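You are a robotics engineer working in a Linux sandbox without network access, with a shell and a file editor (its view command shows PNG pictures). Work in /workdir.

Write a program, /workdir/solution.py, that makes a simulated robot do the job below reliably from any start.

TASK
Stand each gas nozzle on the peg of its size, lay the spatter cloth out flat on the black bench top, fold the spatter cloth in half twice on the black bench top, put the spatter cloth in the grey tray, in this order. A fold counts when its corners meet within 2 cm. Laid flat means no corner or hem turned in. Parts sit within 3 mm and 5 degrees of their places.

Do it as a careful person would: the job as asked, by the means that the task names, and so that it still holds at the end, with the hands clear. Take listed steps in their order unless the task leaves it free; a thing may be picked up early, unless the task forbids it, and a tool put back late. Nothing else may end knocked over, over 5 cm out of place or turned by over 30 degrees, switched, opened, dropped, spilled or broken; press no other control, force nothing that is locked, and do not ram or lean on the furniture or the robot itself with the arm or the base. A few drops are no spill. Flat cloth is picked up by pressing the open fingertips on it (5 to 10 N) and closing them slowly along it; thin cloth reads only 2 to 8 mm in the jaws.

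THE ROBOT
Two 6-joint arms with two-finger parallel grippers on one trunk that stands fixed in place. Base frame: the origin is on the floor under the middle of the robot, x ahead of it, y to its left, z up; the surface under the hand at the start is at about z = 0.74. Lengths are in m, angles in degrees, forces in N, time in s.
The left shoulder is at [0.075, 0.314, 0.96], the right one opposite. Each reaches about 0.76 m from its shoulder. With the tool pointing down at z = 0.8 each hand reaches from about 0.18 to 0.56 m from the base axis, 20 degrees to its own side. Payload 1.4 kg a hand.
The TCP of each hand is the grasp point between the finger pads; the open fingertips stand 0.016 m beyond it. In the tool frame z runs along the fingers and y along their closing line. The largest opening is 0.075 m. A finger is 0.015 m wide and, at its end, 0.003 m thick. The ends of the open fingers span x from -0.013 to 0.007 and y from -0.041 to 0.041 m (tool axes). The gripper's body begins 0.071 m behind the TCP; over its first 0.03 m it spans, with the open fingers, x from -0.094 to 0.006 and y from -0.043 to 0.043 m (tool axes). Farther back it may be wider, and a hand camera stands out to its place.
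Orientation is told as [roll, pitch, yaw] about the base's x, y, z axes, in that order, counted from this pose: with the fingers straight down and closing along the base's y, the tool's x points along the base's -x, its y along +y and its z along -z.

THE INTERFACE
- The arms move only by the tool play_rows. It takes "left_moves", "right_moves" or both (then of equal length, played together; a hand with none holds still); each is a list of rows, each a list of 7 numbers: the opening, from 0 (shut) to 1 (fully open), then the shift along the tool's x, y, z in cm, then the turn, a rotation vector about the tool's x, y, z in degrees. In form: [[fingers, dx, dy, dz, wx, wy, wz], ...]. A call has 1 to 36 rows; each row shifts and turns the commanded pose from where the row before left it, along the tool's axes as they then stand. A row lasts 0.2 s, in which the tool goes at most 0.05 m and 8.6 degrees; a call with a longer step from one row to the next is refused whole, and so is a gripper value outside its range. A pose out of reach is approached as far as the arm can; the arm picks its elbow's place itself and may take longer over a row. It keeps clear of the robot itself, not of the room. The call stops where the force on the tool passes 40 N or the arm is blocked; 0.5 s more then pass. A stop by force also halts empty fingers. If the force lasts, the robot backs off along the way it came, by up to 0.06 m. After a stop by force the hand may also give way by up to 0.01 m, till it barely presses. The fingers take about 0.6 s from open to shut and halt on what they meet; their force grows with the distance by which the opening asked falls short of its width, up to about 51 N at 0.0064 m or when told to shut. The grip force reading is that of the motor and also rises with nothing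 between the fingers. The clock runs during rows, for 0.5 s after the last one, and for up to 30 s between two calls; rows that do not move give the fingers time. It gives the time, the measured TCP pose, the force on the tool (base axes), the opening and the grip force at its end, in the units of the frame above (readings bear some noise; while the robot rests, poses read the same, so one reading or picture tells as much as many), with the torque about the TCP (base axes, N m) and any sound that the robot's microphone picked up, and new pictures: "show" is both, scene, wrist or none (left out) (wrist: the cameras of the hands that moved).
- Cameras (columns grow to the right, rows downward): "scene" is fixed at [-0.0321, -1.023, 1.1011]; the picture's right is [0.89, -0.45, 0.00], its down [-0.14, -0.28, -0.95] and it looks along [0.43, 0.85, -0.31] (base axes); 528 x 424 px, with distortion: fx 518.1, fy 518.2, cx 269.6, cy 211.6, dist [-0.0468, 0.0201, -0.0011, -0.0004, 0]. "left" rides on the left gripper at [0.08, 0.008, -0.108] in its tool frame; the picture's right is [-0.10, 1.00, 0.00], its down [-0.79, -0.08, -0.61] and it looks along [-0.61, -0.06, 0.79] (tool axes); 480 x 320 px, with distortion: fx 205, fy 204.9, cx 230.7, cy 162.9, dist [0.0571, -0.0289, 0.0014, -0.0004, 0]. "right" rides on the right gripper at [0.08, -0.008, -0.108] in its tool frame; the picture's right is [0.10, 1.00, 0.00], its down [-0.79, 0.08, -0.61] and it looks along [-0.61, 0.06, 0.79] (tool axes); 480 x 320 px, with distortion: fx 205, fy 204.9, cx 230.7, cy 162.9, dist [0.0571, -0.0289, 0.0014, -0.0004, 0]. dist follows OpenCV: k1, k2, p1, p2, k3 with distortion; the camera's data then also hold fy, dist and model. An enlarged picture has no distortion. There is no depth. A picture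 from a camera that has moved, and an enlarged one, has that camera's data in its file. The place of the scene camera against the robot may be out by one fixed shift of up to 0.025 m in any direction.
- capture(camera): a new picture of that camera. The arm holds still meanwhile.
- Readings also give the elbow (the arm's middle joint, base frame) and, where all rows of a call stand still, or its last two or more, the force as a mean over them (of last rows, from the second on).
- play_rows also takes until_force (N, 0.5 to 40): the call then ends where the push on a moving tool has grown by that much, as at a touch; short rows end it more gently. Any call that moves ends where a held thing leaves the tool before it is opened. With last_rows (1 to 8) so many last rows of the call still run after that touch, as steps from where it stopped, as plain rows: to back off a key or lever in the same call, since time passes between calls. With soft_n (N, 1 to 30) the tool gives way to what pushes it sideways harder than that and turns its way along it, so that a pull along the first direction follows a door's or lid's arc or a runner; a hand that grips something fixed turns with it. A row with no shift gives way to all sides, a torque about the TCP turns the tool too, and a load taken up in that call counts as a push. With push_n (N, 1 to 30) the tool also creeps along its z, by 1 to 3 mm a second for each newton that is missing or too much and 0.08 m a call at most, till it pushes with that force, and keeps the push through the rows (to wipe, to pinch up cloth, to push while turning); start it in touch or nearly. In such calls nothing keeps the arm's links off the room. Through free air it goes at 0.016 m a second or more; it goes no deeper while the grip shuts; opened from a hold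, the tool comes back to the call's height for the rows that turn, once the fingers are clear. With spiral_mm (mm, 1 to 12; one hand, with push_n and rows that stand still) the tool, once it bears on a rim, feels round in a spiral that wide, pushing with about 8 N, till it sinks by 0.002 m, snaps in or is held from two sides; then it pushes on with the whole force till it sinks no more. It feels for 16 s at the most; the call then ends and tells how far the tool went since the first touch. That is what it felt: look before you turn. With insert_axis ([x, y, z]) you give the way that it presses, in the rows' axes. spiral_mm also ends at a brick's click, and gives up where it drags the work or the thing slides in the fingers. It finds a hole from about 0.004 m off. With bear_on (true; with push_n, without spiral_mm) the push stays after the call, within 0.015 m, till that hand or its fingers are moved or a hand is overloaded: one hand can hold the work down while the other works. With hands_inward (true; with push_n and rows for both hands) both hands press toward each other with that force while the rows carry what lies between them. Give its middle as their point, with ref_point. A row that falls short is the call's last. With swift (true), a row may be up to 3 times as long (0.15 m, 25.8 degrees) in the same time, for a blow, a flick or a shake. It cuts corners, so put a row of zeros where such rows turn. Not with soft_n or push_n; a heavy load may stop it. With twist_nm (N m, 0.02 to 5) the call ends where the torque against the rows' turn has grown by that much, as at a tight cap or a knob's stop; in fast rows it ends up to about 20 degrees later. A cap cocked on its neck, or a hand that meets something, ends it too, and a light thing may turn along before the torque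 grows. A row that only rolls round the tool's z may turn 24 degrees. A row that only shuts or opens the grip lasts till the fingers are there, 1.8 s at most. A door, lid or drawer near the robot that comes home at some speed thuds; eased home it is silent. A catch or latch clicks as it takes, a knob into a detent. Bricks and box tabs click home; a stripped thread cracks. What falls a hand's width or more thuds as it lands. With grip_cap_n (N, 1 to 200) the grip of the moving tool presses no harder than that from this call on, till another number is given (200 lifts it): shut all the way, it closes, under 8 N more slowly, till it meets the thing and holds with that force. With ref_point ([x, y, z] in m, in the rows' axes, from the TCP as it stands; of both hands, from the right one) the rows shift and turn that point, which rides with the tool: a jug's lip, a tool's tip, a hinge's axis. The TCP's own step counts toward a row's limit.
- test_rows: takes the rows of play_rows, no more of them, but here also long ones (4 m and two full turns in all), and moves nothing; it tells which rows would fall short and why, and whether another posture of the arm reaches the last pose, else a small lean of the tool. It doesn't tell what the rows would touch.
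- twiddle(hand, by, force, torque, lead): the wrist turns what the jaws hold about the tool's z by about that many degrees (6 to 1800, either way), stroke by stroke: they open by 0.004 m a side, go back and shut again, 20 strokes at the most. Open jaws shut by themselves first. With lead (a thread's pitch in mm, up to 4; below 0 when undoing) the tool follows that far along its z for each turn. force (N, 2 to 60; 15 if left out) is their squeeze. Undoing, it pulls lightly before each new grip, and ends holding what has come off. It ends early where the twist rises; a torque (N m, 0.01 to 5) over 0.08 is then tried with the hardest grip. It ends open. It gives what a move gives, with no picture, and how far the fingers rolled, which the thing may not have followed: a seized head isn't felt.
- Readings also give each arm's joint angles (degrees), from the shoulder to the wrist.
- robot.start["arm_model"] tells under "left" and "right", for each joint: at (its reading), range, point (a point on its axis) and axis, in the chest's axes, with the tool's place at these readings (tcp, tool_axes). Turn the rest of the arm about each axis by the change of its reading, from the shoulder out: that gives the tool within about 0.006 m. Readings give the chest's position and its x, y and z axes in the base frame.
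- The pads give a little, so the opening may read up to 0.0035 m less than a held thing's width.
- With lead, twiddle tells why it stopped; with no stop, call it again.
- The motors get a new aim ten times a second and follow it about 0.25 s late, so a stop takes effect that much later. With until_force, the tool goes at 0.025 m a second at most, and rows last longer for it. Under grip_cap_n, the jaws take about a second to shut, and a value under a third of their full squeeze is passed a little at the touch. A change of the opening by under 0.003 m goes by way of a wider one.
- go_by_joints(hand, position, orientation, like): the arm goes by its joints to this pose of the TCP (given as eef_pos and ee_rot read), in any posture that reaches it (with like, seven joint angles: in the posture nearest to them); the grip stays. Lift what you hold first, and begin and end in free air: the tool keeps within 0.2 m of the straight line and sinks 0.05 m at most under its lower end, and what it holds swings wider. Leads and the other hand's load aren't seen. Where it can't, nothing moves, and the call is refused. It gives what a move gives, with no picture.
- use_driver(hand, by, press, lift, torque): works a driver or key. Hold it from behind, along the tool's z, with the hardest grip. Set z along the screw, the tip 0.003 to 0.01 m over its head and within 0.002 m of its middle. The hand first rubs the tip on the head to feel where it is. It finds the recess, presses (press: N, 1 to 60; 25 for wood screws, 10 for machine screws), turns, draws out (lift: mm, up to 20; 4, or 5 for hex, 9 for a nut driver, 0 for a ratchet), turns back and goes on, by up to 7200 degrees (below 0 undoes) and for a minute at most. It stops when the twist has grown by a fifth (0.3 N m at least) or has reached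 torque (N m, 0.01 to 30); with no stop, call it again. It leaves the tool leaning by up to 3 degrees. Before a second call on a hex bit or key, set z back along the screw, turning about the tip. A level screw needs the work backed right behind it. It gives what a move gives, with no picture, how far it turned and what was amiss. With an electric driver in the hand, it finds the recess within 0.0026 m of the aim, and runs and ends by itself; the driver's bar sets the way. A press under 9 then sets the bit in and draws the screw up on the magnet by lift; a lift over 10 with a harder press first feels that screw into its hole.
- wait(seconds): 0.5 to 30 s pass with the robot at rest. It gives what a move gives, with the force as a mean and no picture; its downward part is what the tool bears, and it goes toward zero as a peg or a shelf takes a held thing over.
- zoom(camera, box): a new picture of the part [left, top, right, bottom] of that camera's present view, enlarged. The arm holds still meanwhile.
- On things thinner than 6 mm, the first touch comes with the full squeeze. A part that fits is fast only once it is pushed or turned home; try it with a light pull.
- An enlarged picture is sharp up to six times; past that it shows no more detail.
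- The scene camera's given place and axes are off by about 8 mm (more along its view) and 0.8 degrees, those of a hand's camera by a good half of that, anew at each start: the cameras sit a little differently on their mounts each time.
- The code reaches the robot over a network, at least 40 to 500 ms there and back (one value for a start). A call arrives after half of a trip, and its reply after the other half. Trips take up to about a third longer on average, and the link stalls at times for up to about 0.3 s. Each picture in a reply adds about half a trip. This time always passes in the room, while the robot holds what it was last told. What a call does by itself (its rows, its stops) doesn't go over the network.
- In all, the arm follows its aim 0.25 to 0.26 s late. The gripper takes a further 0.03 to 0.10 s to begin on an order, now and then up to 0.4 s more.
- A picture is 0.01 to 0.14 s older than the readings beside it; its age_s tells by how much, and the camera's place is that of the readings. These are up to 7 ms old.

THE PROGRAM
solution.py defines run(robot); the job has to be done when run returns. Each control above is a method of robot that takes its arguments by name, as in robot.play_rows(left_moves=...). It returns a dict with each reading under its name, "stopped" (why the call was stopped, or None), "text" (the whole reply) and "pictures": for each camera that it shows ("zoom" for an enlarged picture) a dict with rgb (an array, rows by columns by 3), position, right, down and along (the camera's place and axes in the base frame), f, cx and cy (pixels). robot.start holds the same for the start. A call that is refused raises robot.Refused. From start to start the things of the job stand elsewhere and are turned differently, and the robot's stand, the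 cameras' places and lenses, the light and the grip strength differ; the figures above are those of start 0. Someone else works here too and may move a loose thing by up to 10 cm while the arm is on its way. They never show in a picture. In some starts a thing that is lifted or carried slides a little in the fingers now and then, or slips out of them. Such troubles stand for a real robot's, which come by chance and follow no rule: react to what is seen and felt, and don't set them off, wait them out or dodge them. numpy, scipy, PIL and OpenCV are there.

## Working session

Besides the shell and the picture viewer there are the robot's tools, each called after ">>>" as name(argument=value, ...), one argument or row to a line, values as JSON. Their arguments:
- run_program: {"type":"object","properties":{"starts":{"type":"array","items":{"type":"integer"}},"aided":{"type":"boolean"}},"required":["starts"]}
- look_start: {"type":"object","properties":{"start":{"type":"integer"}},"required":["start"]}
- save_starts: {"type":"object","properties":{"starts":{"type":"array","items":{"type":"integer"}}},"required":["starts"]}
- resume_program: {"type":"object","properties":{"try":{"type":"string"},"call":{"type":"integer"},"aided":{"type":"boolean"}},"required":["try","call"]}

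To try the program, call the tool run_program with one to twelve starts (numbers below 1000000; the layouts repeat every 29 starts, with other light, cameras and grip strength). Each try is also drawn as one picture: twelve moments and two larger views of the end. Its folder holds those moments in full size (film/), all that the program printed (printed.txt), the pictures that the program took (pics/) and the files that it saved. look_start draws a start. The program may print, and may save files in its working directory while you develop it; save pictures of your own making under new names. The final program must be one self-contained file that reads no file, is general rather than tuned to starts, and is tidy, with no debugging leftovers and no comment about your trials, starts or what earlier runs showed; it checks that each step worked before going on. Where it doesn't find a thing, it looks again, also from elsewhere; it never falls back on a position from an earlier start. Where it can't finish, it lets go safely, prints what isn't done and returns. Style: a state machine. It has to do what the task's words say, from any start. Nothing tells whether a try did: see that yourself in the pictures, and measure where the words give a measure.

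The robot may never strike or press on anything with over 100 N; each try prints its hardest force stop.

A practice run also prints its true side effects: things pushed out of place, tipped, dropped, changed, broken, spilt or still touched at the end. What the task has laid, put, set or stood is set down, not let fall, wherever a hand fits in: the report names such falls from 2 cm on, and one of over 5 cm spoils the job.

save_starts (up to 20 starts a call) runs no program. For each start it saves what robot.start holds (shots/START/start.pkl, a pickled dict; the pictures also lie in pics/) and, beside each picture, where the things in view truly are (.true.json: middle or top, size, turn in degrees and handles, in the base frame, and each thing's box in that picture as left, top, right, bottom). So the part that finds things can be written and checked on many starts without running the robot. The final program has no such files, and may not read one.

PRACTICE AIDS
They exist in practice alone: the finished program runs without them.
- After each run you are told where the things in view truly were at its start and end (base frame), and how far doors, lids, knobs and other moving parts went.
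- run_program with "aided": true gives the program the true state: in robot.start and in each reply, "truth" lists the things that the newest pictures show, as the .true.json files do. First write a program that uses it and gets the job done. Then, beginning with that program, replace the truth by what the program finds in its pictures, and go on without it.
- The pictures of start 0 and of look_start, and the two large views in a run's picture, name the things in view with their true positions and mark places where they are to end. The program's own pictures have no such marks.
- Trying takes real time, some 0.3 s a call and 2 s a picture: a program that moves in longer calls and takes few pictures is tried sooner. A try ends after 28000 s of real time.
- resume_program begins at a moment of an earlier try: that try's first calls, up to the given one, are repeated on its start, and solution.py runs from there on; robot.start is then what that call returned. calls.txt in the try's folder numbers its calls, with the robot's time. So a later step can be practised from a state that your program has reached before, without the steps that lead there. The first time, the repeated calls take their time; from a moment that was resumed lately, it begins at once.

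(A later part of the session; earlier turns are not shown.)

```bash
cd /workdir; wc -l src/*; cat src/70_cloth*
```

```text
   110 src/10_head.py
   395 src/20_vision.py
   259 src/25_cloth.py
   361 src/30_arm.py
   153 src/40_hands.py
    73 src/50_survey.py
   363 src/60_nozzles.py
   601 src/70_cloth.py
   156 src/90_job.py
  2471 total


# ---------------------------------------------------------------- working the cloth

class Pinch:
    """How a corner is taken: the jaws' opening and where they are set against its hems."""

    def __init__(self, opening, along, inward, force=8.0, top=0.0015):
        self.opening, self.along, self.inward, self.force, self.top = opening, along, inward, force, top

    def goal(self, arm, corner):
        """Both fingertips on the cloth, closing along the first hem."""
        place = corner.inside(self.along, self.inward)
        return place, arm.tilted(place, wrapped(heading(corner.ways[0]) + 90, 180))

    def find(self, view, guess):
        return guess.on_outline(cloth_edges(view, BENCH + self.top), 0.05)

    def holds(self, arm):
        return arm.width > 0.0009


class FlapPinch(Pinch):
    """For a corner that lies on top of other cloth."""

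    def find(self, view, guess):
        return guess.on_cloth(view)


class HemPinch(Pinch):
    """For a corner that may be rolled in."""

    def find(self, view, guess):
        return super().find(view, guess) or guess


class BlindPinch(Pinch):
    """For a place that is no true corner."""

    def find(self, view, guess):
        return guess


class EdgePinch:
    """One fingertip stands on the layers; the other pushes their edge toward it from the bench."""

    def __init__(self, opening, bite, rise, least):
        self.opening, self.bite, self.rise, self.least = opening, bite, rise, least
        self.top = max(0.002, rise / 2)

    def goal(self, edge, R):
        inward = edge.ways[1]
        slope = self.rise / self.opening * np.sign(R[:2, 1] @ inward)
        return edge.inside(0, self.bite - self.opening / 2), turn(rolling_axis(R) * slope) @ R

    def holds(self, arm):
        return arm.width > self.least


class ClothWork:
    """Lays the cloth flat, folds it and puts it in the tray."""

    HEM = Pinch(0.045, 0.033, 0.013)
    FLAPS = [FlapPinch(0.045, 0.031, inward, top=0.003) for inward in (0.011, 0.038, 0.011)]
    TIP = BlindPinch(0.045, 0.035, 0.0)
    END = EdgePinch(0.055, 0.044, 0.0025, 0.0009)

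    def __init__(self, left, right, room):
        self.left, self.right, self.room = left, right, room
        self.arms = (left, right)
        self.hands = Hands(left, right)
        self.near = max(0.225, room.strip.point(-PLATE[0] / 2)[0] + 0.003)
        self.middle = room.strip.p[1] - 0.275
        self.passes = 0  # of laying flat
        self.misses = 0  # pinches of the folded cloth that left a layer behind
        self.smoothed, self.seek_flaps = False, True
        self.leads = {left: 0.002, right: 0.002}  # of the pinch for the first fold past a side's middle

    # ---- looking

    def look(self, arm, around=None, margin=0.0):
        view = arm.look(around, margin)
        view.hide(self.room.strip.space())
        for body in (self.left if arm is self.right else self.right).bodies():
            view.hide(body)
        return view

    def find_tray(self):
        for x, y, yaw in ((0.08, -0.28, -80), (0.0, -0.42, 0), (0.1, -0.1, -80), (0.15, -0.5, -20)):
            view = self.right.look_from([self.near + x, self.middle + y, 1.01], yaw, 0.0)
            self.room.add(view)
            tray = Tray(view)
            if tray.found:
                self.room.tray = tray
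                return
        raise Trouble('the tray is not to be seen')

    def overview(self):
        """The cloth's outline as the left camera sees it."""
        self.right.park()
        views = []
        for x, y, yaw in ((0.0, 0.0, 0), (0.12, 0.1, -25), (0.1, -0.08, 20), (0.05, 0.25, -60)):
            self.left.reach_out([self.near + x, max(self.middle, -0.06) + y, 0.99], yaw, 0.0)
            views.append(self.look(self.left))
            self.room.add(views[-1])
            outline = Outline(views)
            if outline.found and outline.whole:
                break
        if not outline.found:
            raise Trouble('the cloth is not to be seen')
        return outline

    def find_corner(self, arm, guess, pinch):
        """The corner as seen from where the hand is, else from the sides."""
        for yaw in (None, -70 * arm.side, 0, 70 * arm.side):
            if yaw is None and not clear_of_stand(arm.camera(), guess.p - [0.02, 0]):
                continue
            if yaw is not None:
                place = [max(guess.p[0], 0.27), guess.p[1] + 0.02 * np.sign(yaw)]
                arm.travel(*arm.stretched(place, 0.11, pointing(yaw)), height=0.86)
            corner = pinch.find(self.look(arm, [at(guess.p, BENCH)], 0.09), guess)
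            if corner is not None:
                return corner
        raise Trouble('a corner of the cloth is not where it was')

    # ---- taking hold

    def clear_of_things(self, arm, corner, pinch):
        """The corner, moved along its hem till the fingers there stay off the tray and the strip."""
        clearance, body = self.room.clearances(), gripper_points(pinch.opening)

        def room(moved):
            place, R = pinch.goal(arm, moved)
            points = body @ R.T + tips_at(place, 0.0, R)[0]
            return min(clearance(points[points[:, 2] < BENCH + TRAY_HEIGHT + 0.005]).min(), 0.01)

        options = [Corner(corner.inside(shift, 0), corner.ways) for shift in np.arange(0, 0.085, 0.01)]
        return max(options, key=room)

    def take(self, corners, pinch):
        """Pinches the cloth at a corner for each arm named; gives the corners as they were taken."""
        corners, taken = dict(corners), {}
        todo = list(corners)
        for attempt in range(3):
            hands = Hands(*todo)
            hands.hover([pinch.goal(arm, corners[arm]) for arm in todo], 0.075, pinch.opening)
            for arm in todo:
                corners[arm] = self.find_corner(arm, corners[arm], pinch)
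                taken[arm] = self.clear_of_things(arm, corners[arm], pinch)
            hands.pinch([pinch.goal(arm, taken[arm]) for arm in todo], pinch.opening,
                        pinch.force + attempt, pinch.top)
            todo = [arm for arm in todo if not pinch.holds(arm)]
            if not todo:
                return taken
            Hands(*todo).let_go(pinch.opening, 0.04)
        raise Trouble('the fingers get no hold on the cloth')

    def carry(self, hands, legs, step=0.025):
        hands.go(legs, 0.0, step)
        if min(arm.width for arm in hands.arms) < 0.0004:
            raise Trouble('the cloth has slipped out')

    def put_down(self):
        """Lays whatever cloth the hands hold on the bench and takes them off it."""
        clearance = self.room.clearances()
        holding = [arm for arm in self.arms if arm.grip == 0 and arm.width > 0.0004]
        if holding:
            tips = [arm.tips() for arm in holding]
            back = np.clip(min(tip[0] for tip in tips) - self.near, 0, tips[0][2] - BENCH)
            places = [tip[:2] - [back, 0] for tip in tips]
            Hands(*holding).follow([[
                tips_at(place, 0.012 if clearance([place])[0] > 0.03 else 0.045, arm.pose()[1])
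                for arm, place in zip(holding, places)]], 0.0, 0.015)
            Hands(*holding).let_go()
        for arm in self.arms:
            if arm.tips()[2] < BENCH + 0.06:
                Hands(arm).rise(0.08, arm.grip)

    def abreast(self, places, height, axes):
        """Poses with the fingertips over two places, both tilted forward as far as reach asks."""
        for tilt in range(0, 91, 5):
            forward = turn([0, -np.radians(tilt), 0])
            poses = [tips_at(place, height, forward @ R) for place, R in zip(places, axes)]
            if all(arm.reaches(*pose) for arm, pose in zip(self.arms, poses)):
                return poses
        raise Trouble('the hands do not reach far enough')

    # ---- laying flat

    def choose_place(self):
        """Picks the place for the flat cloth that leaves the most room round it."""
        clearance = self.room.clearances()

        def worth(y):
            sides = round_trip(rectangle((self.near + SHORT / 2 - 0.015, y), 0, SHORT - 0.03, LONG))
            return min(clearance(sides).min(), 0.04) - 0.05 * abs(y)

        self.middle = max(self.room.strip.p[1] - np.arange(0.24, 0.34, 0.004), key=worth)

    def take_flap(self, arm, flap, other, free):
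        """Pinches the flap, and tugs at it while the other hand watches that the free corner stays."""
        outward = unit(free.p - flap.p)
        other.reach_out([max(free.p[0], 0.26), free.p[1] + 0.07 * other.side, 0.9], 0, 0.6)

        def extent():
            return (cloth_edges(self.look(other)) @ outward).max(initial=-1.0)

        for pinch in self.FLAPS:
            flap = self.take({arm: flap}, pinch)[arm]
            place, R, before = arm.tips()[:2], arm.pose()[1], extent()
            self.carry(Hands(arm), [[tips_at(place, 0.03, R)], [tips_at(place - outward * 0.03, 0.05, R)]], 0.015)
            self.note = before - extent()
            if self.note < 0.012:
                return
            self.carry(Hands(arm), [[tips_at(place, height, R)] for height in (0.03, 0.012)], 0.015)
            Hands(arm).let_go(pinch.opening, 0.06)
        raise Trouble('the flap does not come up by itself')

    def take_turned_hem(self, free, flap):
        """Takes the free corner and the flap that the other end of its long hem forms."""
        first, second = self.arms if flap.p[1] > free.p[1] else self.arms[::-1]
        self.take_flap(first, Corner(flap.p, flap.ways[::-1]), second, free)
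        R = first.pose()[1]
        aside = first.stretched(free.inside(0.32, 0.08), 0.12, pointing(heading(rolling_axis(R)) / 2))
        self.carry(Hands(first), [[aside]], 0.02)
        taken = self.take({second: free}, self.HEM)[second]
        Hands(second).rise(0.1, 0.0)
        short = max(0.0, (taken.p - free.p) @ free.ways[0] - 0.005)
        return 0.36 - short, [self.TURNED * (arm is first) for arm in self.arms]

    def take_hem(self, ends, pinch):
        self.take(zip(self.arms, ends), pinch)
        span = min(0.372, length(self.left.tips() - self.right.tips()) + 0.005)
        return span, [self.TURNED * (end.ways[1][0] < 0) for end in ends]

    def widest_tips(self, outline):
        """Two tips of the outline, far apart and in reach, each with its way inward."""
        pairs = [sorted(pair, key=lambda end: -end.p[1]) for pair in outline.vertex_pairs(0.13, LONG)]
        if not pairs:
            raise Trouble('the cloth lies in a heap')
        ends = max(pairs, key=lambda pair: pair[0].p[1] - pair[1].p[1] - 0.3 * max(end.p[0] for end in pair))
        return [Corner(end.p, [unit(outline.hull.mean(0) - end.p), end.ways[1]]) for end in ends]

    TURNED = 0.04  # how much sooner a hand lands that holds the hem turned over
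    # ahead of the near hem's place, and height
    LIFT = [(0.12, 0.2), (0.22, 0.34), (0.35, 0.34), (0.35, 0.31)]
    DRAPE = [(0.26, 0.265), (0.17, 0.2), (0.09, 0.115), (-0.005, 0.035)]
    LAND = [(0.013, 0.009)]

    def spread(self, path, span, leads=(0.0, 0.0)):
        """Legs that hold a long hem out across the cloth's place."""
        return [self.abreast([(self.near + x + lead * (height < 0.2), self.middle + arm.side * span / 2)
                              for arm, lead in zip(self.arms, leads)], height, [pointing(0)] * 2)
                for x, height in path]

    def lift(self, path, span, leads=(0.0, 0.0)):
        """Lifts the hem that the hands hold; gives the span that the cloth allows."""
        self.hands.follow(self.spread(path[:1], span, leads), 0.0)
        allowed = length(self.left.tips() - self.right.tips())
        if allowed < span - 0.02:
            span = allowed - 0.01
        self.carry(self.hands, self.spread(path[1:], span, leads), 0.03)
        return span

    def drape(self, span, leads):
        """Lifts the cloth by its near hem till it hangs, and lays it down toward the robot.

        The hands land moving inward, so that the corners beyond the fingers trail outward.
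        """
        span = self.lift(self.LIFT, span, leads)
        self.carry(self.hands, self.spread(self.DRAPE, span, leads), 0.022)
        self.carry(self.hands, self.spread(self.LAND, span - 0.02, leads), 0.01)
        self.hands.let_go(0.045, 0.07)

    def smooth(self, out, beyond, draw):
        """Presses on both corners of the hem just laid and draws them outward and apart."""
        corners = []
        for arm in self.arms:
            guess = Corner(arm.tips()[:2] + [out * beyond, 0.025 * arm.side],
                           [np.array([0.0, -arm.side]), np.array([-out, 0.0])])
            corners.append(self.find_corner(arm, guess, self.HEM))
        starts = [corner.inside(0.013, 0.016) for corner in corners]
        pull = np.clip((LONG - length(corners[0].p - corners[1].p)) / 2, 0, 0.04) + 0.01
        ends = [start + unit(starts[0] - starts[1]) * pull * arm.side + [out * draw, 0]
                for arm, start in zip(self.arms, starts)]
        axes = [arm.tilted(end, 0) if out > 0 else pointing(0) for arm, end in zip(self.arms, ends)]
        self.hands.slide([[(start + (end - start) * share, R) for start, end, R in zip(starts, ends, axes)]
                          for share in np.linspace(0, 1, 3 + int(draw / 0.03))], 0.0015, 3.0)

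    def tidy(self, ends, out, depth, free, path, draw):
        """Lifts a long hem a little, so that it falls open, and lays it in its place."""
        span, _ = self.take_hem(ends, HemPinch(0.045, 0.033, depth))
        span = self.lift(path[:2], span)
        self.carry(self.hands, self.spread(path[2:], span - 0.02), 0.01)
        self.hands.let_go(0.045, 0.07)
        self.smooth(out, free + 0.005, draw)

    def lay_flat(self, outline, open_side=None):
        """One pass of hanging the cloth by a long hem and laying it down.

        The near hem is tried first; of a folded cloth, the hem on its open side is taken.
        """
        self.choose_place()
        liked = np.array([-0.2, 0]) if open_side is None else open_side
        hems = [(flaw + ends[0].ways[1] @ liked, ends) for flaw, ends in outline.whole_hems()]
        turned = outline.turned_hem()
        self.passes, self.smoothed = self.passes + 1, False
        if hems:
            span, leads = self.take_hem(min(hems, key=lambda hem: hem[0])[1], self.HEM)
        elif turned and self.seek_flaps:
            self.seek_flaps = False
            span, leads = self.take_turned_hem(*turned)
        else:
            span, leads = self.take_hem(self.widest_tips(outline), self.TIP)
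        self.seek_flaps = True
        self.drape(span, leads)

    def is_flat(self, corners):
        """Whether the smoothed cloth shows its full size and four sharp corners."""
        slack = 0.002 * np.clip(self.passes - 2, 0, 4)
< truncated lines 332-342 >
...cond, side):
        """The middle of the edge between two corners; the cloth lies on this side of it."""
        way = unit(second.p - first.p)
        return Corner((first.p + second.p) / 2, [way, across(way) * side])

    @staticmethod
    def onto_edge(edge, edges):
        along, inward = ((edges - edge.p) @ np.array(edge.ways).T).T
        inward = inward[(np.abs(along) < 0.015) & (np.abs(inward) < 0.05)]
        if len(inward) == 0:
            raise Trouble('an edge of the cloth is not where it was')
        return Corner(edge.inside(0, np.median(inward)), edge.ways)

    def measure_sides(self, corners):
        """The two corners and the middle of each hand's side, as that hand sees them."""
        sides = {self.left: (corners[0], corners[3]), self.right: (corners[1], corners[2])}
        middles = [self.middle_of(*ends, -arm.side) for arm, ends in sides.items()]
        self.hands.hover([(edge.inside(0, 0.02), arm.tilted(edge.p, heading(edge.ways[1])))
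                          for arm, edge in zip(self.arms, middles)], 0.078, self.RIDGE)
        for k, (arm, ends) in enumerate(sides.items()):
            edges = cloth_edges(self.look(arm), BENCH + 0.0015)
            sides[arm] = [end.on_outline(edges, 0.05, (0.012, 0.07)) or end for end in ends]
            middles[k] = self.onto_edge(self.middle_of(*sides[arm], -arm.side), edges)
        return sides, middles

    def imbalance(self, arm, ends):
        """How much longer the near half of the held side is than the far half, or None."""
        edges, tips = cloth_edges(self.look(arm), BENCH + 0.0015), arm.tips()[:2]
        guesses = [Corner(end.p + unit(tips - end.p) * self.RIDGE, end.ways) for end in ends]
        near, far = (guess.on_outline(edges, 0.05, (0.008, 0.05)) for guess in guesses)
        if near is None or far is None:
            return None
        return length(near.p - tips) - length(far.p - tips)

    def take_middles(self, corners):
        """Pinches up a ridge at the middle of each short side; gives the places."""
        sides, middles = self.measure_sides(corners)
        places = [edge.inside(self.leads[arm], 0.02) for arm, edge in zip(self.arms, middles)]
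        goals = {arm: (place, arm.tilted(place, heading(edge.ways[1])))
                 for arm, place, edge in zip(self.arms, places, middles)}
        todo = list(self.arms)
        for attempt in range(3):
            Hands(*todo).hover([goals[arm] for arm in todo], 0.06, self.RIDGE)
            Hands(*todo).pinch([goals[arm] for arm in todo], self.RIDGE, 8.0 + attempt, 0.0015)
            todo = [arm for arm in todo if not self.HEM.holds(arm)]
            if not todo:
                break
            Hands(*todo).let_go(self.RIDGE, 0.04)
        self.carry(self.hands, [[tips_at(place, 0.06, R) for place, R in goals.values()]], 0.015)
        imbalances = [self.imbalance(arm, sides[arm]) or 0.0 for arm in self.arms]
        if np.abs(imbalances).max() > 0.024:
            for arm, imbalance in zip(self.arms, imbalances):
                self.leads[arm] -= 0.18 * imbalance
            raise Trouble('the cloth is not held at its middle')
        return places

    def fold_first(self, corners):
        """Lifts the cloth by the middles of its short sides and lays it down toward the robot.

        The hands come down along an arc, so that both halves trail behind the crease.
        """
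        self.smoothed, self.passes = False, 1
        places = self.take_middles(corners)
        end = np.array([max(0.28, self.near), self.middle])
        span = length(self.left.tips()[:2] - self.right.tips()[:2]) + 0.004
        hang = (SHORT - self.RIDGE) / 2 + 0.002
        axes = [pointing(heading(places[1] - places[0]) + half) for half in (0, 180)]
        self.carry(self.hands, [self.abreast(places, height, axes) for height in (0.09, hang + 0.03)], 0.02)

        def leg(share, height):
            tilt = turn([0, -np.radians(25 * share), 0])
            return self.abreast([end + [(hang + 0.09) * (1 - share), arm.side * span / 2]
                                 for arm in self.arms], height,
                                [tilt @ pointing(-90 * arm.side) for arm in self.arms])

        self.carry(self.hands, [leg(0.0, hang + 0.03)], 0.02)
        self.carry(self.hands, [leg(share, 0.012 + (hang - 0.012) * rise)
                                for share, rise in self.LAYING], 0.015)
        self.hands.let_go(0.025)

    @staticmethod
    def is_halved(corners, slack=1.0):
        """Whether the outline, seen along the crease, is that of the cloth with its corners met."""
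        near, crease, far, hems = (side_lengths(corners) - [SHORT / 2, LONG] * 2) / slack
        return (max(abs(near), abs(far)) < 0.017 and abs(near + far) < 0.022
                and abs(crease) < 0.025 and -0.02 < hems < 0.035)

    # ---- turning on the bench

    def slide_round(self, start, ends, size, fingers, top):
        """Slides the folded cloth from a (middle, yaw) to the best of the (cost, middle, yaw)."""
        clearance = self.room.clearances()

        def room(middle, yaw):
            sides = round_trip(rectangle(middle, yaw, *size))
            return min(clearance(sides).min(), sides[:, 0].min() - self.near + 0.035, 0.02)

        _, *end = max(ends, key=lambda option: room(*option[1:]) - option[0])
        offsets = np.mgrid[-4:5, -4:9].reshape(2, -1).T * 0.01
        legs = []
        for share in np.linspace(0, 1, 7):
            middle, yaw = (first + (last - first) * share for first, last in zip(start, end))
            if 0 < share < 1:
                middle = middle + max(offsets, key=lambda o: room(middle + o, yaw) - 0.3 * length(o))
            goals = [fingers(arm, middle, yaw, share) for arm in self.arms]
            legs.append([(place, arm.stretched(place, 0.0, R)[1])
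                         for arm, (place, R) in zip(self.arms, goals)])
        self.hands.slide(legs, top)
        return end

    def turn_lengthways(self, corners):
        """Turns the once folded cloth till its long side points ahead."""
        def fingers(arm, middle, yaw, share):
            place = middle - direction(yaw) * 0.125 * arm.side
            return place, arm.leaning(at(place, 0), pointing(yaw + 45 - 45 * arm.side), 20 * share)

        ends = [(1e-4 * abs(yaw + 10) + 0.05 * abs(y),
                 np.array([self.near + np.sin(np.radians(-yaw)) * SHORT / 4 + direction(yaw)[0] * LONG / 2, y]), yaw)
                for y in self.middle + np.arange(-0.2, 0.15, 0.01) for yaw in range(-35, 1, 5)]
        self.slide_round(middle_and_yaw(corners), ends, (LONG, SHORT / 2), fingers, 0.003)

    def turn_to_tray(self, corners):
        """Turns the twice folded cloth till its last crease faces the tray."""
        def fingers(arm, middle, yaw, share):
            return middle + direction(yaw + 40) * 0.085 * arm.side, pointing(np.clip(yaw - 50, -50, 55))

        tray = self.room.tray
        ends = [(4e-4 * abs(off) + 0.1 * (far - 0.3) + 0.1 * abs(aside),
                 tray.p + direction(tray.yaw + 90 + off) * far + [aside, 0], tray.yaw + 90 + off)
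                for off in range(-20, 21, 5) for far in (0.3, 0.32) for aside in (-0.03, 0, 0.03)]
        return self.slide_round(middle_and_yaw(corners), ends, (LONG / 2, SHORT / 2), fingers, 0.005)

    # ---- the second fold

    INSET = 0.02  # of the fingers from the long sides
    DRAW = 0.9
    OVER = np.array([-0.008, 0.002])

    def facing(self, places, height, way):
        """Poses of both hands that face each other and close along the way."""
        return [tips_at(place, height, pointing(heading(way) - 90 * arm.side, 28))
                for arm, place in zip(self.arms, places)]

    def take_end(self, corners, way, pinch):
        """Pinches all layers at the near end; gives the corners as they lay."""
        ends = list(corners[:2])
        axes = [R for _, R in self.facing([end.p for end in ends], 0.0, way)]

        def goals():
            return [pinch.goal(Corner(end.p - across(way) * arm.side * self.INSET, [across(way), way]), R)
                    for arm, end, R in zip(self.arms, ends, axes)]

        self.hands.hover(goals(), 0.06, pinch.opening)
        for k, arm in enumerate(self.arms):
            edges = cloth_edges(self.look(arm, [at(ends[k].p, BENCH)], 0.07), BENCH + pinch.top * 1.5)
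            ends[k] = ends[k].on_outline(edges, 0.05) or ends[k]
        self.hands.pinch(goals(), pinch.opening, 9.0, pinch.top, [way * self.DRAW] * 2, pinch.rise)
        return ends

    def find_far_end(self, guesses, within):
        """The far corners, each as its own hand sees it, else as the other hand does."""
        edges = [cloth_edges(self.look(arm)) for arm in self.arms]
        return [guess.on_outline(edges[k], within, (0.01, 0.06))
                or guess.on_outline(edges[1 - k], within, (0.01, 0.06))
                for k, guess in enumerate(guesses)]

    def fold_second(self, corners):
        """Carries the near end over onto the far end, which the lift first draws into reach."""
        way = unit(corners[0].ways[1] + corners[1].ways[1])
        ends = self.take_end(corners, way, self.END)
        tips = np.array([arm.tips()[:2] for arm in self.arms])
        holds = np.array([[(end.p - place) @ way, (place - ends[0].p) @ across(way)]
                          for place, end in zip(tips, ends)]) + self.OVER
        base = tips - way * max(0.0, tips[:, 0].min() - 0.265) / way[0]
        self.carry(self.hands, [self.facing(tips, 0.05, way)], 0.015)
        self.carry(self.hands, [self.facing(base + way * ahead, height, way) for ahead, height in
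                                ((0.0, 0.1), (0.0, 0.25), (0.01, 0.17), (0.06, 0.12))], 0.02)
        far = [Corner(place + way * 0.24 + across(way) * arm.side * 0.025,
                      [-across(way) * arm.side, -way]) for arm, place in zip(self.arms, base)]
        for within, path in ((0.1, ((0.08, 0.08), (0.035, 0.045))), (0.03, ((0.012, 0.022), (0.0, 0.018)))):
            found = self.find_far_end(far, within)
            if found[0] is None and within > 0.05:
                raise Trouble('the far end of the cloth is not to be seen')
            far[0] = found[0] or far[0]
            if None not in found and abs(length(found[0].p - found[1].p) - SHORT / 2) < 0.03:
                way = -across(unit(found[0].p - found[1].p))
            far[1] = Corner(far[0].p - across(way) * SHORT / 2, far[1].ways)
            goals = far[0].p + holds @ np.array([way, across(way)])
            self.carry(self.hands, [self.facing(goals - way * short, height, way) for short, height in path],
                       0.015)
        self.hands.follow([self.facing(goals, 0.016, way)], 0.0, 0.01)
        self.shed(goals, way)
        return far[0].p - way * LONG / 4 - across(way) * SHORT / 4, heading(way)

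    def shed(self, places, way):
        """Opens the jaws and draws them forward off the end, which lays it out."""
        self.hands.play(self.hands.grips([0.1, 0.2, 0.3, 0.3]))
        self.hands.go([self.facing(places + way * ahead, up, way)
                       for ahead, up in ((0.025, 0.016), (0.05, 0.02), (0.07, 0.05), (0.05, 0.11))], 0.3, 0.01)

    def wipe(self, corners, strokes=2):
        """Holds the cloth down where its creases meet and strokes the layers out to their corners."""
        left, right = Hands(self.left), Hands(self.right)
        hub, way = corners[1].p, unit(corners[3].p - corners[0].p + corners[2].p - corners[1].p)
        slant, far = unit(corners[3].p - hub), length(corners[3].p - hub)
        axes = [R for _, R in self.facing([hub, hub], 0.0, direction(min(heading(way), 0)))]
        pin = (hub + slant * 0.04, axes[1])
        stroke = [[(place, self.left.stretched(place, 0.0, axes[0])[1])]
                  for place in hub + np.linspace(0.16, far + 0.005, 5)[:, None] * slant]
        self.hands.hover([stroke[0][0], pin], 0.06, 0.0)
        right.set_down([pin], 0.006, 12.0)
        for _ in range(strokes):
            left.slide(stroke, 0.005, 2.0)
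        right.lift_off(12.0)

    # ---- into the tray

    def packet(self, place):
        """The folded cloth's outline as the right camera sees it."""
        self.left.park()
        self.right.reach_out(at([max(place[0] - 0.08, 0.22), place[1] - 0.12], 0.98), 0, 0.0)
        outline = Outline([self.look(self.right)], BENCH + 0.005)
        if not outline.found:
            raise Trouble('the cloth is not to be seen')
        return outline

    @staticmethod
    def is_quartered(corners, slack=1.0):
        lengths = side_lengths(corners) - [SHORT / 2 + 0.005, LONG / 2 + 0.008] * 2
        return np.abs(lengths).max() < 0.025 * slack

    def faces_tray(self, corners):
        middle, yaw = middle_and_yaw(corners)
        tray = self.room.tray
        return abs(yaw - 90 - tray.yaw) < 32 and abs((middle - tray.p) @ across(tray.way)) < 0.08

    def is_in_tray(self):
        """Whether the whole outline of the cloth is seen inside the tray's rim."""
        tray = self.room.tray
        self.right.reach_out(at(tray.p - [0.08, 0], 0.98), 0, 0.0)
        outline = Outline([self.look(self.right)], BENCH + 0.015)
        if not outline.found:
            raise Trouble('the cloth is not to be seen')
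        extent = np.abs((outline.hull - tray.p) @ np.array([tray.way, across(tray.way)]).T).max()
        return extent < TRAY_SIDE / 2 + 0.012

    def put_in_tray(self, corners):
        """Draws the folded cloth by the middle of its last crease low over the tray's rim."""
        arm, tray = self.right, self.room.tray
        pinch = EdgePinch(0.058, 0.042, 0.006 + 0.002 * self.misses, 0.008)
        hands, edge = Hands(arm), self.middle_of(corners[0], corners[1], 1)
        if self.room.clearances()([edge.inside(0, -0.02)])[0] < 0.015:
            raise Trouble('the folded cloth lies too near the tray')
        R = arm.tilted(edge.p, heading(edge.ways[0]))
        hands.hover([pinch.goal(edge, R)], 0.075, pinch.opening)
        edge = self.onto_edge(edge, cloth_edges(self.look(arm, [at(edge.p, BENCH)], 0.07), BENCH + 0.008))
        hands.pinch([pinch.goal(edge, R)], pinch.opening, 10.0, pinch.top,
                    [edge.ways[1] * self.DRAW], pinch.rise)
        if not pinch.holds(arm):
            hands.let_go(pinch.opening)
            self.misses += 1
            raise Trouble('the fingers do not hold all layers of the cloth')
        start, end = arm.tips()[:2], tray.p + tray.way * 0.09
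        yaws = heading(edge.ways[0]), tray.yaw
        legs = [[arm.stretched(start + (end - start) * share, height,
                               pointing(np.interp(share, (0, 1), yaws)))]
                for share, height in ((0.0, 0.03), (0.05, 0.07), (0.2, 0.08), (0.8, 0.08), (1.0, 0.05),
                                      (1.0, 0.022))]
        self.carry(hands, legs[:5], 0.02)
        self.carry(hands, legs[5:], 0.015)
        hands.let_go(0.026, 0.14)
```

```bash
cd /workdir; cat src/90_job* src/10_head*; cat dev/y23.py; cat dev/y22.py; cat dev/yj.py
```

```text
# ---------------------------------------------------------------- the job

class Job:
    """The state machine. A state does one step or check and gives the next state."""

    STEPS = ('stand the nozzles on their pegs', 'lay the cloth flat', 'fold the cloth once',
             'fold the cloth twice', 'put the cloth in the tray')

    def __init__(self, robot):
        link = Link(robot)
        self.left, self.right = Arm(link, 'left'), Arm(link, 'right')
        self.troubles = (Trouble, robot.Refused)
        self.nozzles = self.cloth = self.outline = self.corners = self.lie = None
        self.done = 0  # of the steps
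        # how often a state may be entered, and the state that follows trouble in it
        self.rules = {
            self.survey: (3, self.survey),
            self.find_nozzles: (12, self.find_nozzles),
            self.move_nozzle: (20, self.find_nozzles),
            self.find_tray: (2, self.find_tray),
            self.check_flat: (14, self.check_flat),
            self.lay_flat: (12, self.check_flat),
            self.fold_first: (5, self.check_flat),
            self.check_halved: (12, self.check_halved),
            self.unfold: (3, self.check_flat),
            self.turn_lengthways: (5, self.check_halved),
            self.fold_second: (4, self.check_halved),
            self.wipe: (6, self.check_quartered),
            self.check_quartered: (12, self.check_quartered),
            self.turn_to_tray: (3, self.check_quartered),
            self.put_in_tray: (4, self.wipe),
            self.check_tray: (3, self.check_tray),
        }

    def run(self, state):
        visits = collections.Counter()
        while state is not None and visits[state] < self.rules[state][0]:
            visits[state] += 1
            try:
                state = state()
            except self.troubles as trouble:
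                print(f'{state.__name__}: {trouble}')
                self.free_hands()
                state = self.rules[state][1]
        self.free_hands()
        for arm in (self.left, self.right):
            arm.park()
        if self.done < len(self.STEPS):
            print('Not done:', '; '.join(self.STEPS[self.done:]))

    def free_hands(self):
        work = self.cloth or self.nozzles
        if work is not None:
            work.put_down()

    # ---- the nozzles

    def survey(self):
        survey = Survey(self.left, self.right)
        if not survey.make():
            raise Trouble('the peg strip is not seen well enough')
        self.right.park()
        self.nozzles = NozzleWork(self.left, survey.strip, Room(survey.strip))
        return self.find_nozzles

    def find_nozzles(self):
        self.nozzles.search()
        if len(self.nozzles.seated) == len(SIZES):
            self.done = 1
            return self.find_tray
        if not self.nozzles.loose:
            raise Trouble('a nozzle is not to be seen')
        return self.move_nozzle

    def move_nozzle(self):
        self.nozzles.move_one()
        return self.move_nozzle if self.nozzles.loose else self.find_nozzles

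    # ---- the cloth

    def find_tray(self):
        self.left.park()
        self.cloth = ClothWork(self.left, self.right, self.nozzles.room)
        self.cloth.find_tray()
        return self.check_flat

    def check_flat(self):
        self.outline = self.cloth.overview()
        self.corners = self.outline.corners()
        self.done = 2 if self.cloth.is_flat(self.corners) else 1
        return self.fold_first if self.done == 2 else self.lay_flat

    def lay_flat(self):
        self.cloth.lay_flat(self.outline)
        return self.check_flat

    def fold_first(self):
        self.cloth.fold_first(self.corners)
        return self.check_halved

    def check_halved(self):
        self.outline = self.cloth.overview()
        yaw = self.outline.lengthways(-45)
        self.corners = self.outline.corners(yaw)
        if not self.cloth.is_halved(self.corners, 2.0 if self.done == 3 else 1.0):
            return self.unfold
        self.done = 3
        return self.turn_lengthways if yaw < -45 else self.fold_second

    def unfold(self):
        self.cloth.lay_flat(self.outline, across(direction(middle_and_yaw(self.corners)[1])))
        return self.check_flat

    def turn_lengthways(self):
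        self.cloth.turn_lengthways(self.corners)
        return self.check_halved

    def fold_second(self):
        self.lie = self.cloth.fold_second(self.corners)
        return self.wipe

    def look_at_packet(self):
        place, yaw = self.lie
        self.corners = self.cloth.packet(place).corners(yaw)
        self.lie = middle_and_yaw(self.corners)

    def wipe(self):
        self.look_at_packet()
        self.cloth.wipe(self.corners)
        return self.check_quartered

    def check_quartered(self):
        self.look_at_packet()
        if self.done < 4 and not self.cloth.is_quartered(self.corners, 1.5):
            return self.wipe
        self.done = 4
        return self.put_in_tray if self.cloth.faces_tray(self.corners) else self.turn_to_tray

    def turn_to_tray(self):
        self.lie = self.cloth.turn_to_tray(self.corners)
        return self.check_quartered

    def put_in_tray(self):
        self.cloth.put_in_tray(self.corners)
        return self.check_tray

    def check_tray(self):
        if self.cloth.is_in_tray():
            self.done = 5


def run(robot):
    job = Job(robot)
    job.run(job.survey)
"""Stand the gas nozzles on their pegs, lay the spatter cloth flat, fold it twice
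and put it in the grey tray.

Everything is found with the hand cameras. The bolted peg strip serves as the
target that tells how far each hand really lies from its readings. The job is a
state machine (class Job); each state checks its result and names the next one.
"""
import collections
import copy
import itertools

import cv2
import numpy as np
from scipy.ndimage import map_coordinates
from scipy.spatial.transform import Rotation

BENCH = 0.74
FLOOR = BENCH - 0.0025  # the bench top for cameras set by the strip, which stands a little above it
STAND = (0.165, 0.85)  # the front edge of the robot's own table: x, z
UP = np.array([0.0, 0.0, 1.0])
FULL_OPENING = 0.075
TIP = 0.016  # how far the fingertips stand beyond the TCP

PLATE = np.array([0.351, 0.0727, 0.011])  # length, width, thickness of the peg strip
PEG_HEIGHT = 0.015
SIZES = (10, 13, 16, 19, 22, 25)
PEG_X = {size: (i - 2.5) * 0.053 - 0.0028 for i, size in enumerate(SIZES)}

LONG, SHORT = 0.44, 0.35  # the sides of the cloth
TRAY_SIDE, TRAY_HEIGHT = 0.28, 0.035


class Trouble(Exception):
    """A step did not work; the state machine decides what to try next."""


# ---------------------------------------------------------------- geometry

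def turn(vector):
    return cv2.Rodrigues(np.asarray(vector, float))[0]


def turn_vector(matrix):
    return Rotation.from_matrix(matrix).as_rotvec()


def from_angles(roll, pitch, yaw):
    matrix = Rotation.from_euler('xyz', [roll, pitch, yaw], degrees=True).as_matrix()
    return matrix @ np.diag([-1.0, 1.0, -1.0])


def pointing(yaw, tilt=0.0):
    """Tool axes with a level closing line and the fingers tilted forward."""
    return from_angles(0.0, -tilt, yaw)


def length(vector):
    return float(np.linalg.norm(vector))


def unit(vector):
    return np.asarray(vector, float) / (length(vector) + 1e-12)


def at(point, z):
    return np.array([point[0], point[1], z], float)


def heading(vector):
    return float(np.degrees(np.arctan2(vector[1], vector[0])))


def direction(degrees):
    return np.array([np.cos(np.radians(degrees)), np.sin(np.radians(degrees))])


def across(vector):
    return np.array([-vector[1], vector[0]])


def wrapped(degrees, period=360.0):
    return (degrees + period / 2) % period - period / 2


def ring(radius, z, x=0.0, count=32):
    angles = np.linspace(0, 2 * np.pi, count, endpoint=False)
    return np.c_[x + radius * np.cos(angles), radius * np.sin(angles), np.full(count, z)]


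def rectangle(middle, yaw, along, wide):
    """Its corners, anticlockwise from the left one at the back end."""
    ahead, left = direction(yaw) * along / 2, across(direction(yaw)) * wide / 2
    return np.asarray(middle[:2]) + np.array([left - ahead, -left - ahead, ahead - left, ahead + left])


def round_trip(corners, count=30):
    """Points all along the sides of a polygon."""
    return np.linspace(corners, np.roll(corners, -1, axis=0), count, endpoint=False).reshape(-1, 2)


def mirrored(point, origin, way):
    offset = point - origin
    return origin + 2 * (offset @ way) * way - offset


def lever(offset):
    """Maps a small shift and turn about a point to one about a point at this offset."""
    matrix = np.eye(6)
    matrix[:3, 3:] = np.cross(np.eye(3), offset).T
    return matrix
exec(open('/workdir/dev/yj.py').read())
STARTS = [0,1,2,3,5,6,10,13,14,16,17,21]
def go(y):
    i = STARTS.index(y.k); J = setup(y); J.find_tray(); C = J.cloth; V = 'PQR'[i % 3]
    C.LIFT = [(0.12, 0.2), (0.24, 0.37), (0.385, 0.38)]
    C.DRAPE = [(0.365, 0.345), (0.32, 0.31), (0.25, 0.265), (0.165, 0.2), (0.085, 0.115), (-0.005, 0.035)]
    def see(tag):
        o = C.overview(); c = o.corners(); k = K(tag)
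        say(f'{tag} L{short(k)} s{cs(mm(side_lengths(c)))}b{max(mm([q.blunt for q in c]))} x{cs(mm(k[:, 0] - C.near))}'); return o, c
    def near(c): C.tidy(c[:2], -1, .013, .015, [(.04, .11), (-.005, .035), (.013, .009)], .012)
    def far(c):
        E = .335; f = .02; d = f + .02; v = d + f; ends = [c[3], c[2]]
        if V == 'P': C.tidy(ends, 1, d, v, [(E - v, v + .02), (E - 1.4 * v, .65 * v + .01), (E - 1.8 * v, .009)], .8 * v + .012)
        if V == 'Q': C.tidy(ends, 1, d, v, [(E - .005, v + .02), (E - .5 * v, .65 * v + .01), (E - v + .01, .009)], .012)
        if V == 'R': C.tidy(ends, 1, d, v, [(E - v, .05), (E - v - .005, .04), (E - v - .025, .009)], .035)
    o = C.overview(); C.lay_flat(o); PW.append(f'tug{mm(C.note)}'); o, c = see('D')
    near(c); o, c = see('N')
    for cycle in range(2):
        far(c); o, c = see(V)
        if V == 'Q': near(c); o, c = see('N')
        if cycle == 0:
            span, leads = C.take_hem(c[:2], HemPinch(.045, .033, .013)); C.drape(span, leads); o, c = see('D')
exec(open('/workdir/dev/yj.py').read())
def go(y):
    J = setup(y)
    J.done = 1; J.rules[J.lay_flat] = (5, J.check_flat); J.rules[J.unfold] = (1, J.check_flat); J.rules[J.wipe] = (3, J.check_quartered)
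    J.run(J.find_tray)
# the Job with true states logged
def cs(v): return str(v).replace(', ', ',')
def K(tag=''): return y.cloth(tag, log)
def short(k): return cs(mm(np.array([length((k[i] - k[i-3])[:2]) for i in range(4)]) - [LONG, SHORT] * 2))
def rel(k, way):
    k = k.copy(); k[:, :2] = k[:, :2] @ np.array([way, across(way)]).T; return k
def g1(k): return cs(mm(k[0, :2] - k[3, :2])) + cs(mm(k[1, :2] - k[2, :2]))
def g2(k, yaw=None):
    k = rel(k, direction(J.lie[1] if yaw is None else yaw)); o = k[1] * [1, 1, 0] + [0, 0, .74]
    return f'M{max(mm([length(a-b) for a in k for b in k]))} ' + ''.join(cs(mm(k[i] - o)) for i in (0, 3, 2))
PW = []
def say(t):
    both(f'#{y.spy.n}', t, *PW); PW.clear()
def setup(y):
    global J, both
    old = both
    def both(*a): (log if ' pinch' in str(a[0]) else old)(*a)
    wrap(Hands, 'pinch', lambda h, r, *a, **k: PW.append('/'.join(str(m1(arm.width)) for arm in h.arms)))
    def seen(c): return cs(mm(side_lengths(c))) + f'b{max(mm([q.blunt for q in c]))}'
    def flat(j, r):
        k = K('flat')
        if j.cloth.passes: say(f'L{short(k)} s{seen(j.corners)}')
    wrap(Job, 'check_flat', flat)
    def half(j, r):
        k = K('half'); log('  seen', seen(j.corners))
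        if r != j.fold_second: say(f'f1 {g1(k)} s{seen(j.corners)} {r.__name__[:6]}')
    wrap(Job, 'check_halved', half)
    wrap(Job, 'fold_second', lambda j, r: say(f'f2 y{round(j.lie[1])} ' + g2(K('f2'))))
    def held(w, *a): y.L.look(); K('held')
    wrap(ClothWork, 'shed', before=held)
    wrap(Job, 'wipe', lambda j, r: y.L.look([at(J.corners[3].p, BENCH)], .05))
    def quart(j, r):
        k = K('q'); log('  seen', seen(j.corners))
        (log if r == j.turn_to_tray else say)(f'q {g2(k)} s{seen(j.corners)} {r.__name__[:6]}')
    wrap(Job, 'check_quartered', quart)
    def carried(w, r, hands, *a):
        if J.done == 4: y.R.look(); log('   carried', g2(K('carried'), w.room.tray.yaw + 90))
    wrap(ClothWork, 'carry', carried)
    def pinched(h, r, *a, **k):
        if J.done == 4: y.R.look(); log('   pinched', g2(K('pinched')))
    wrap(Hands, 'pinch', pinched)
    def tray(j, r):
        k = K('tray'); t = j.cloth.room.tray; say(f'tray {g2(k, t.yaw + 90)} out{mm(np.abs((k[:, :2] - t.p) @ np.array([t.way, across(t.way)]).T).max())} done{j.done}')
    wrap(Job, 'check_tray', tray)
    J = Job(y.spy); y.L, y.R, y.link = J.left, J.right, J.left.link
    wrap(Job, 'free_hands', before=lambda j: log(f'#{y.spy.n} FREE', traceback.format_exc()))
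    y.calibrate(); J.nozzles = NozzleWork(y.L, y.strip, y.room)
    return J
```

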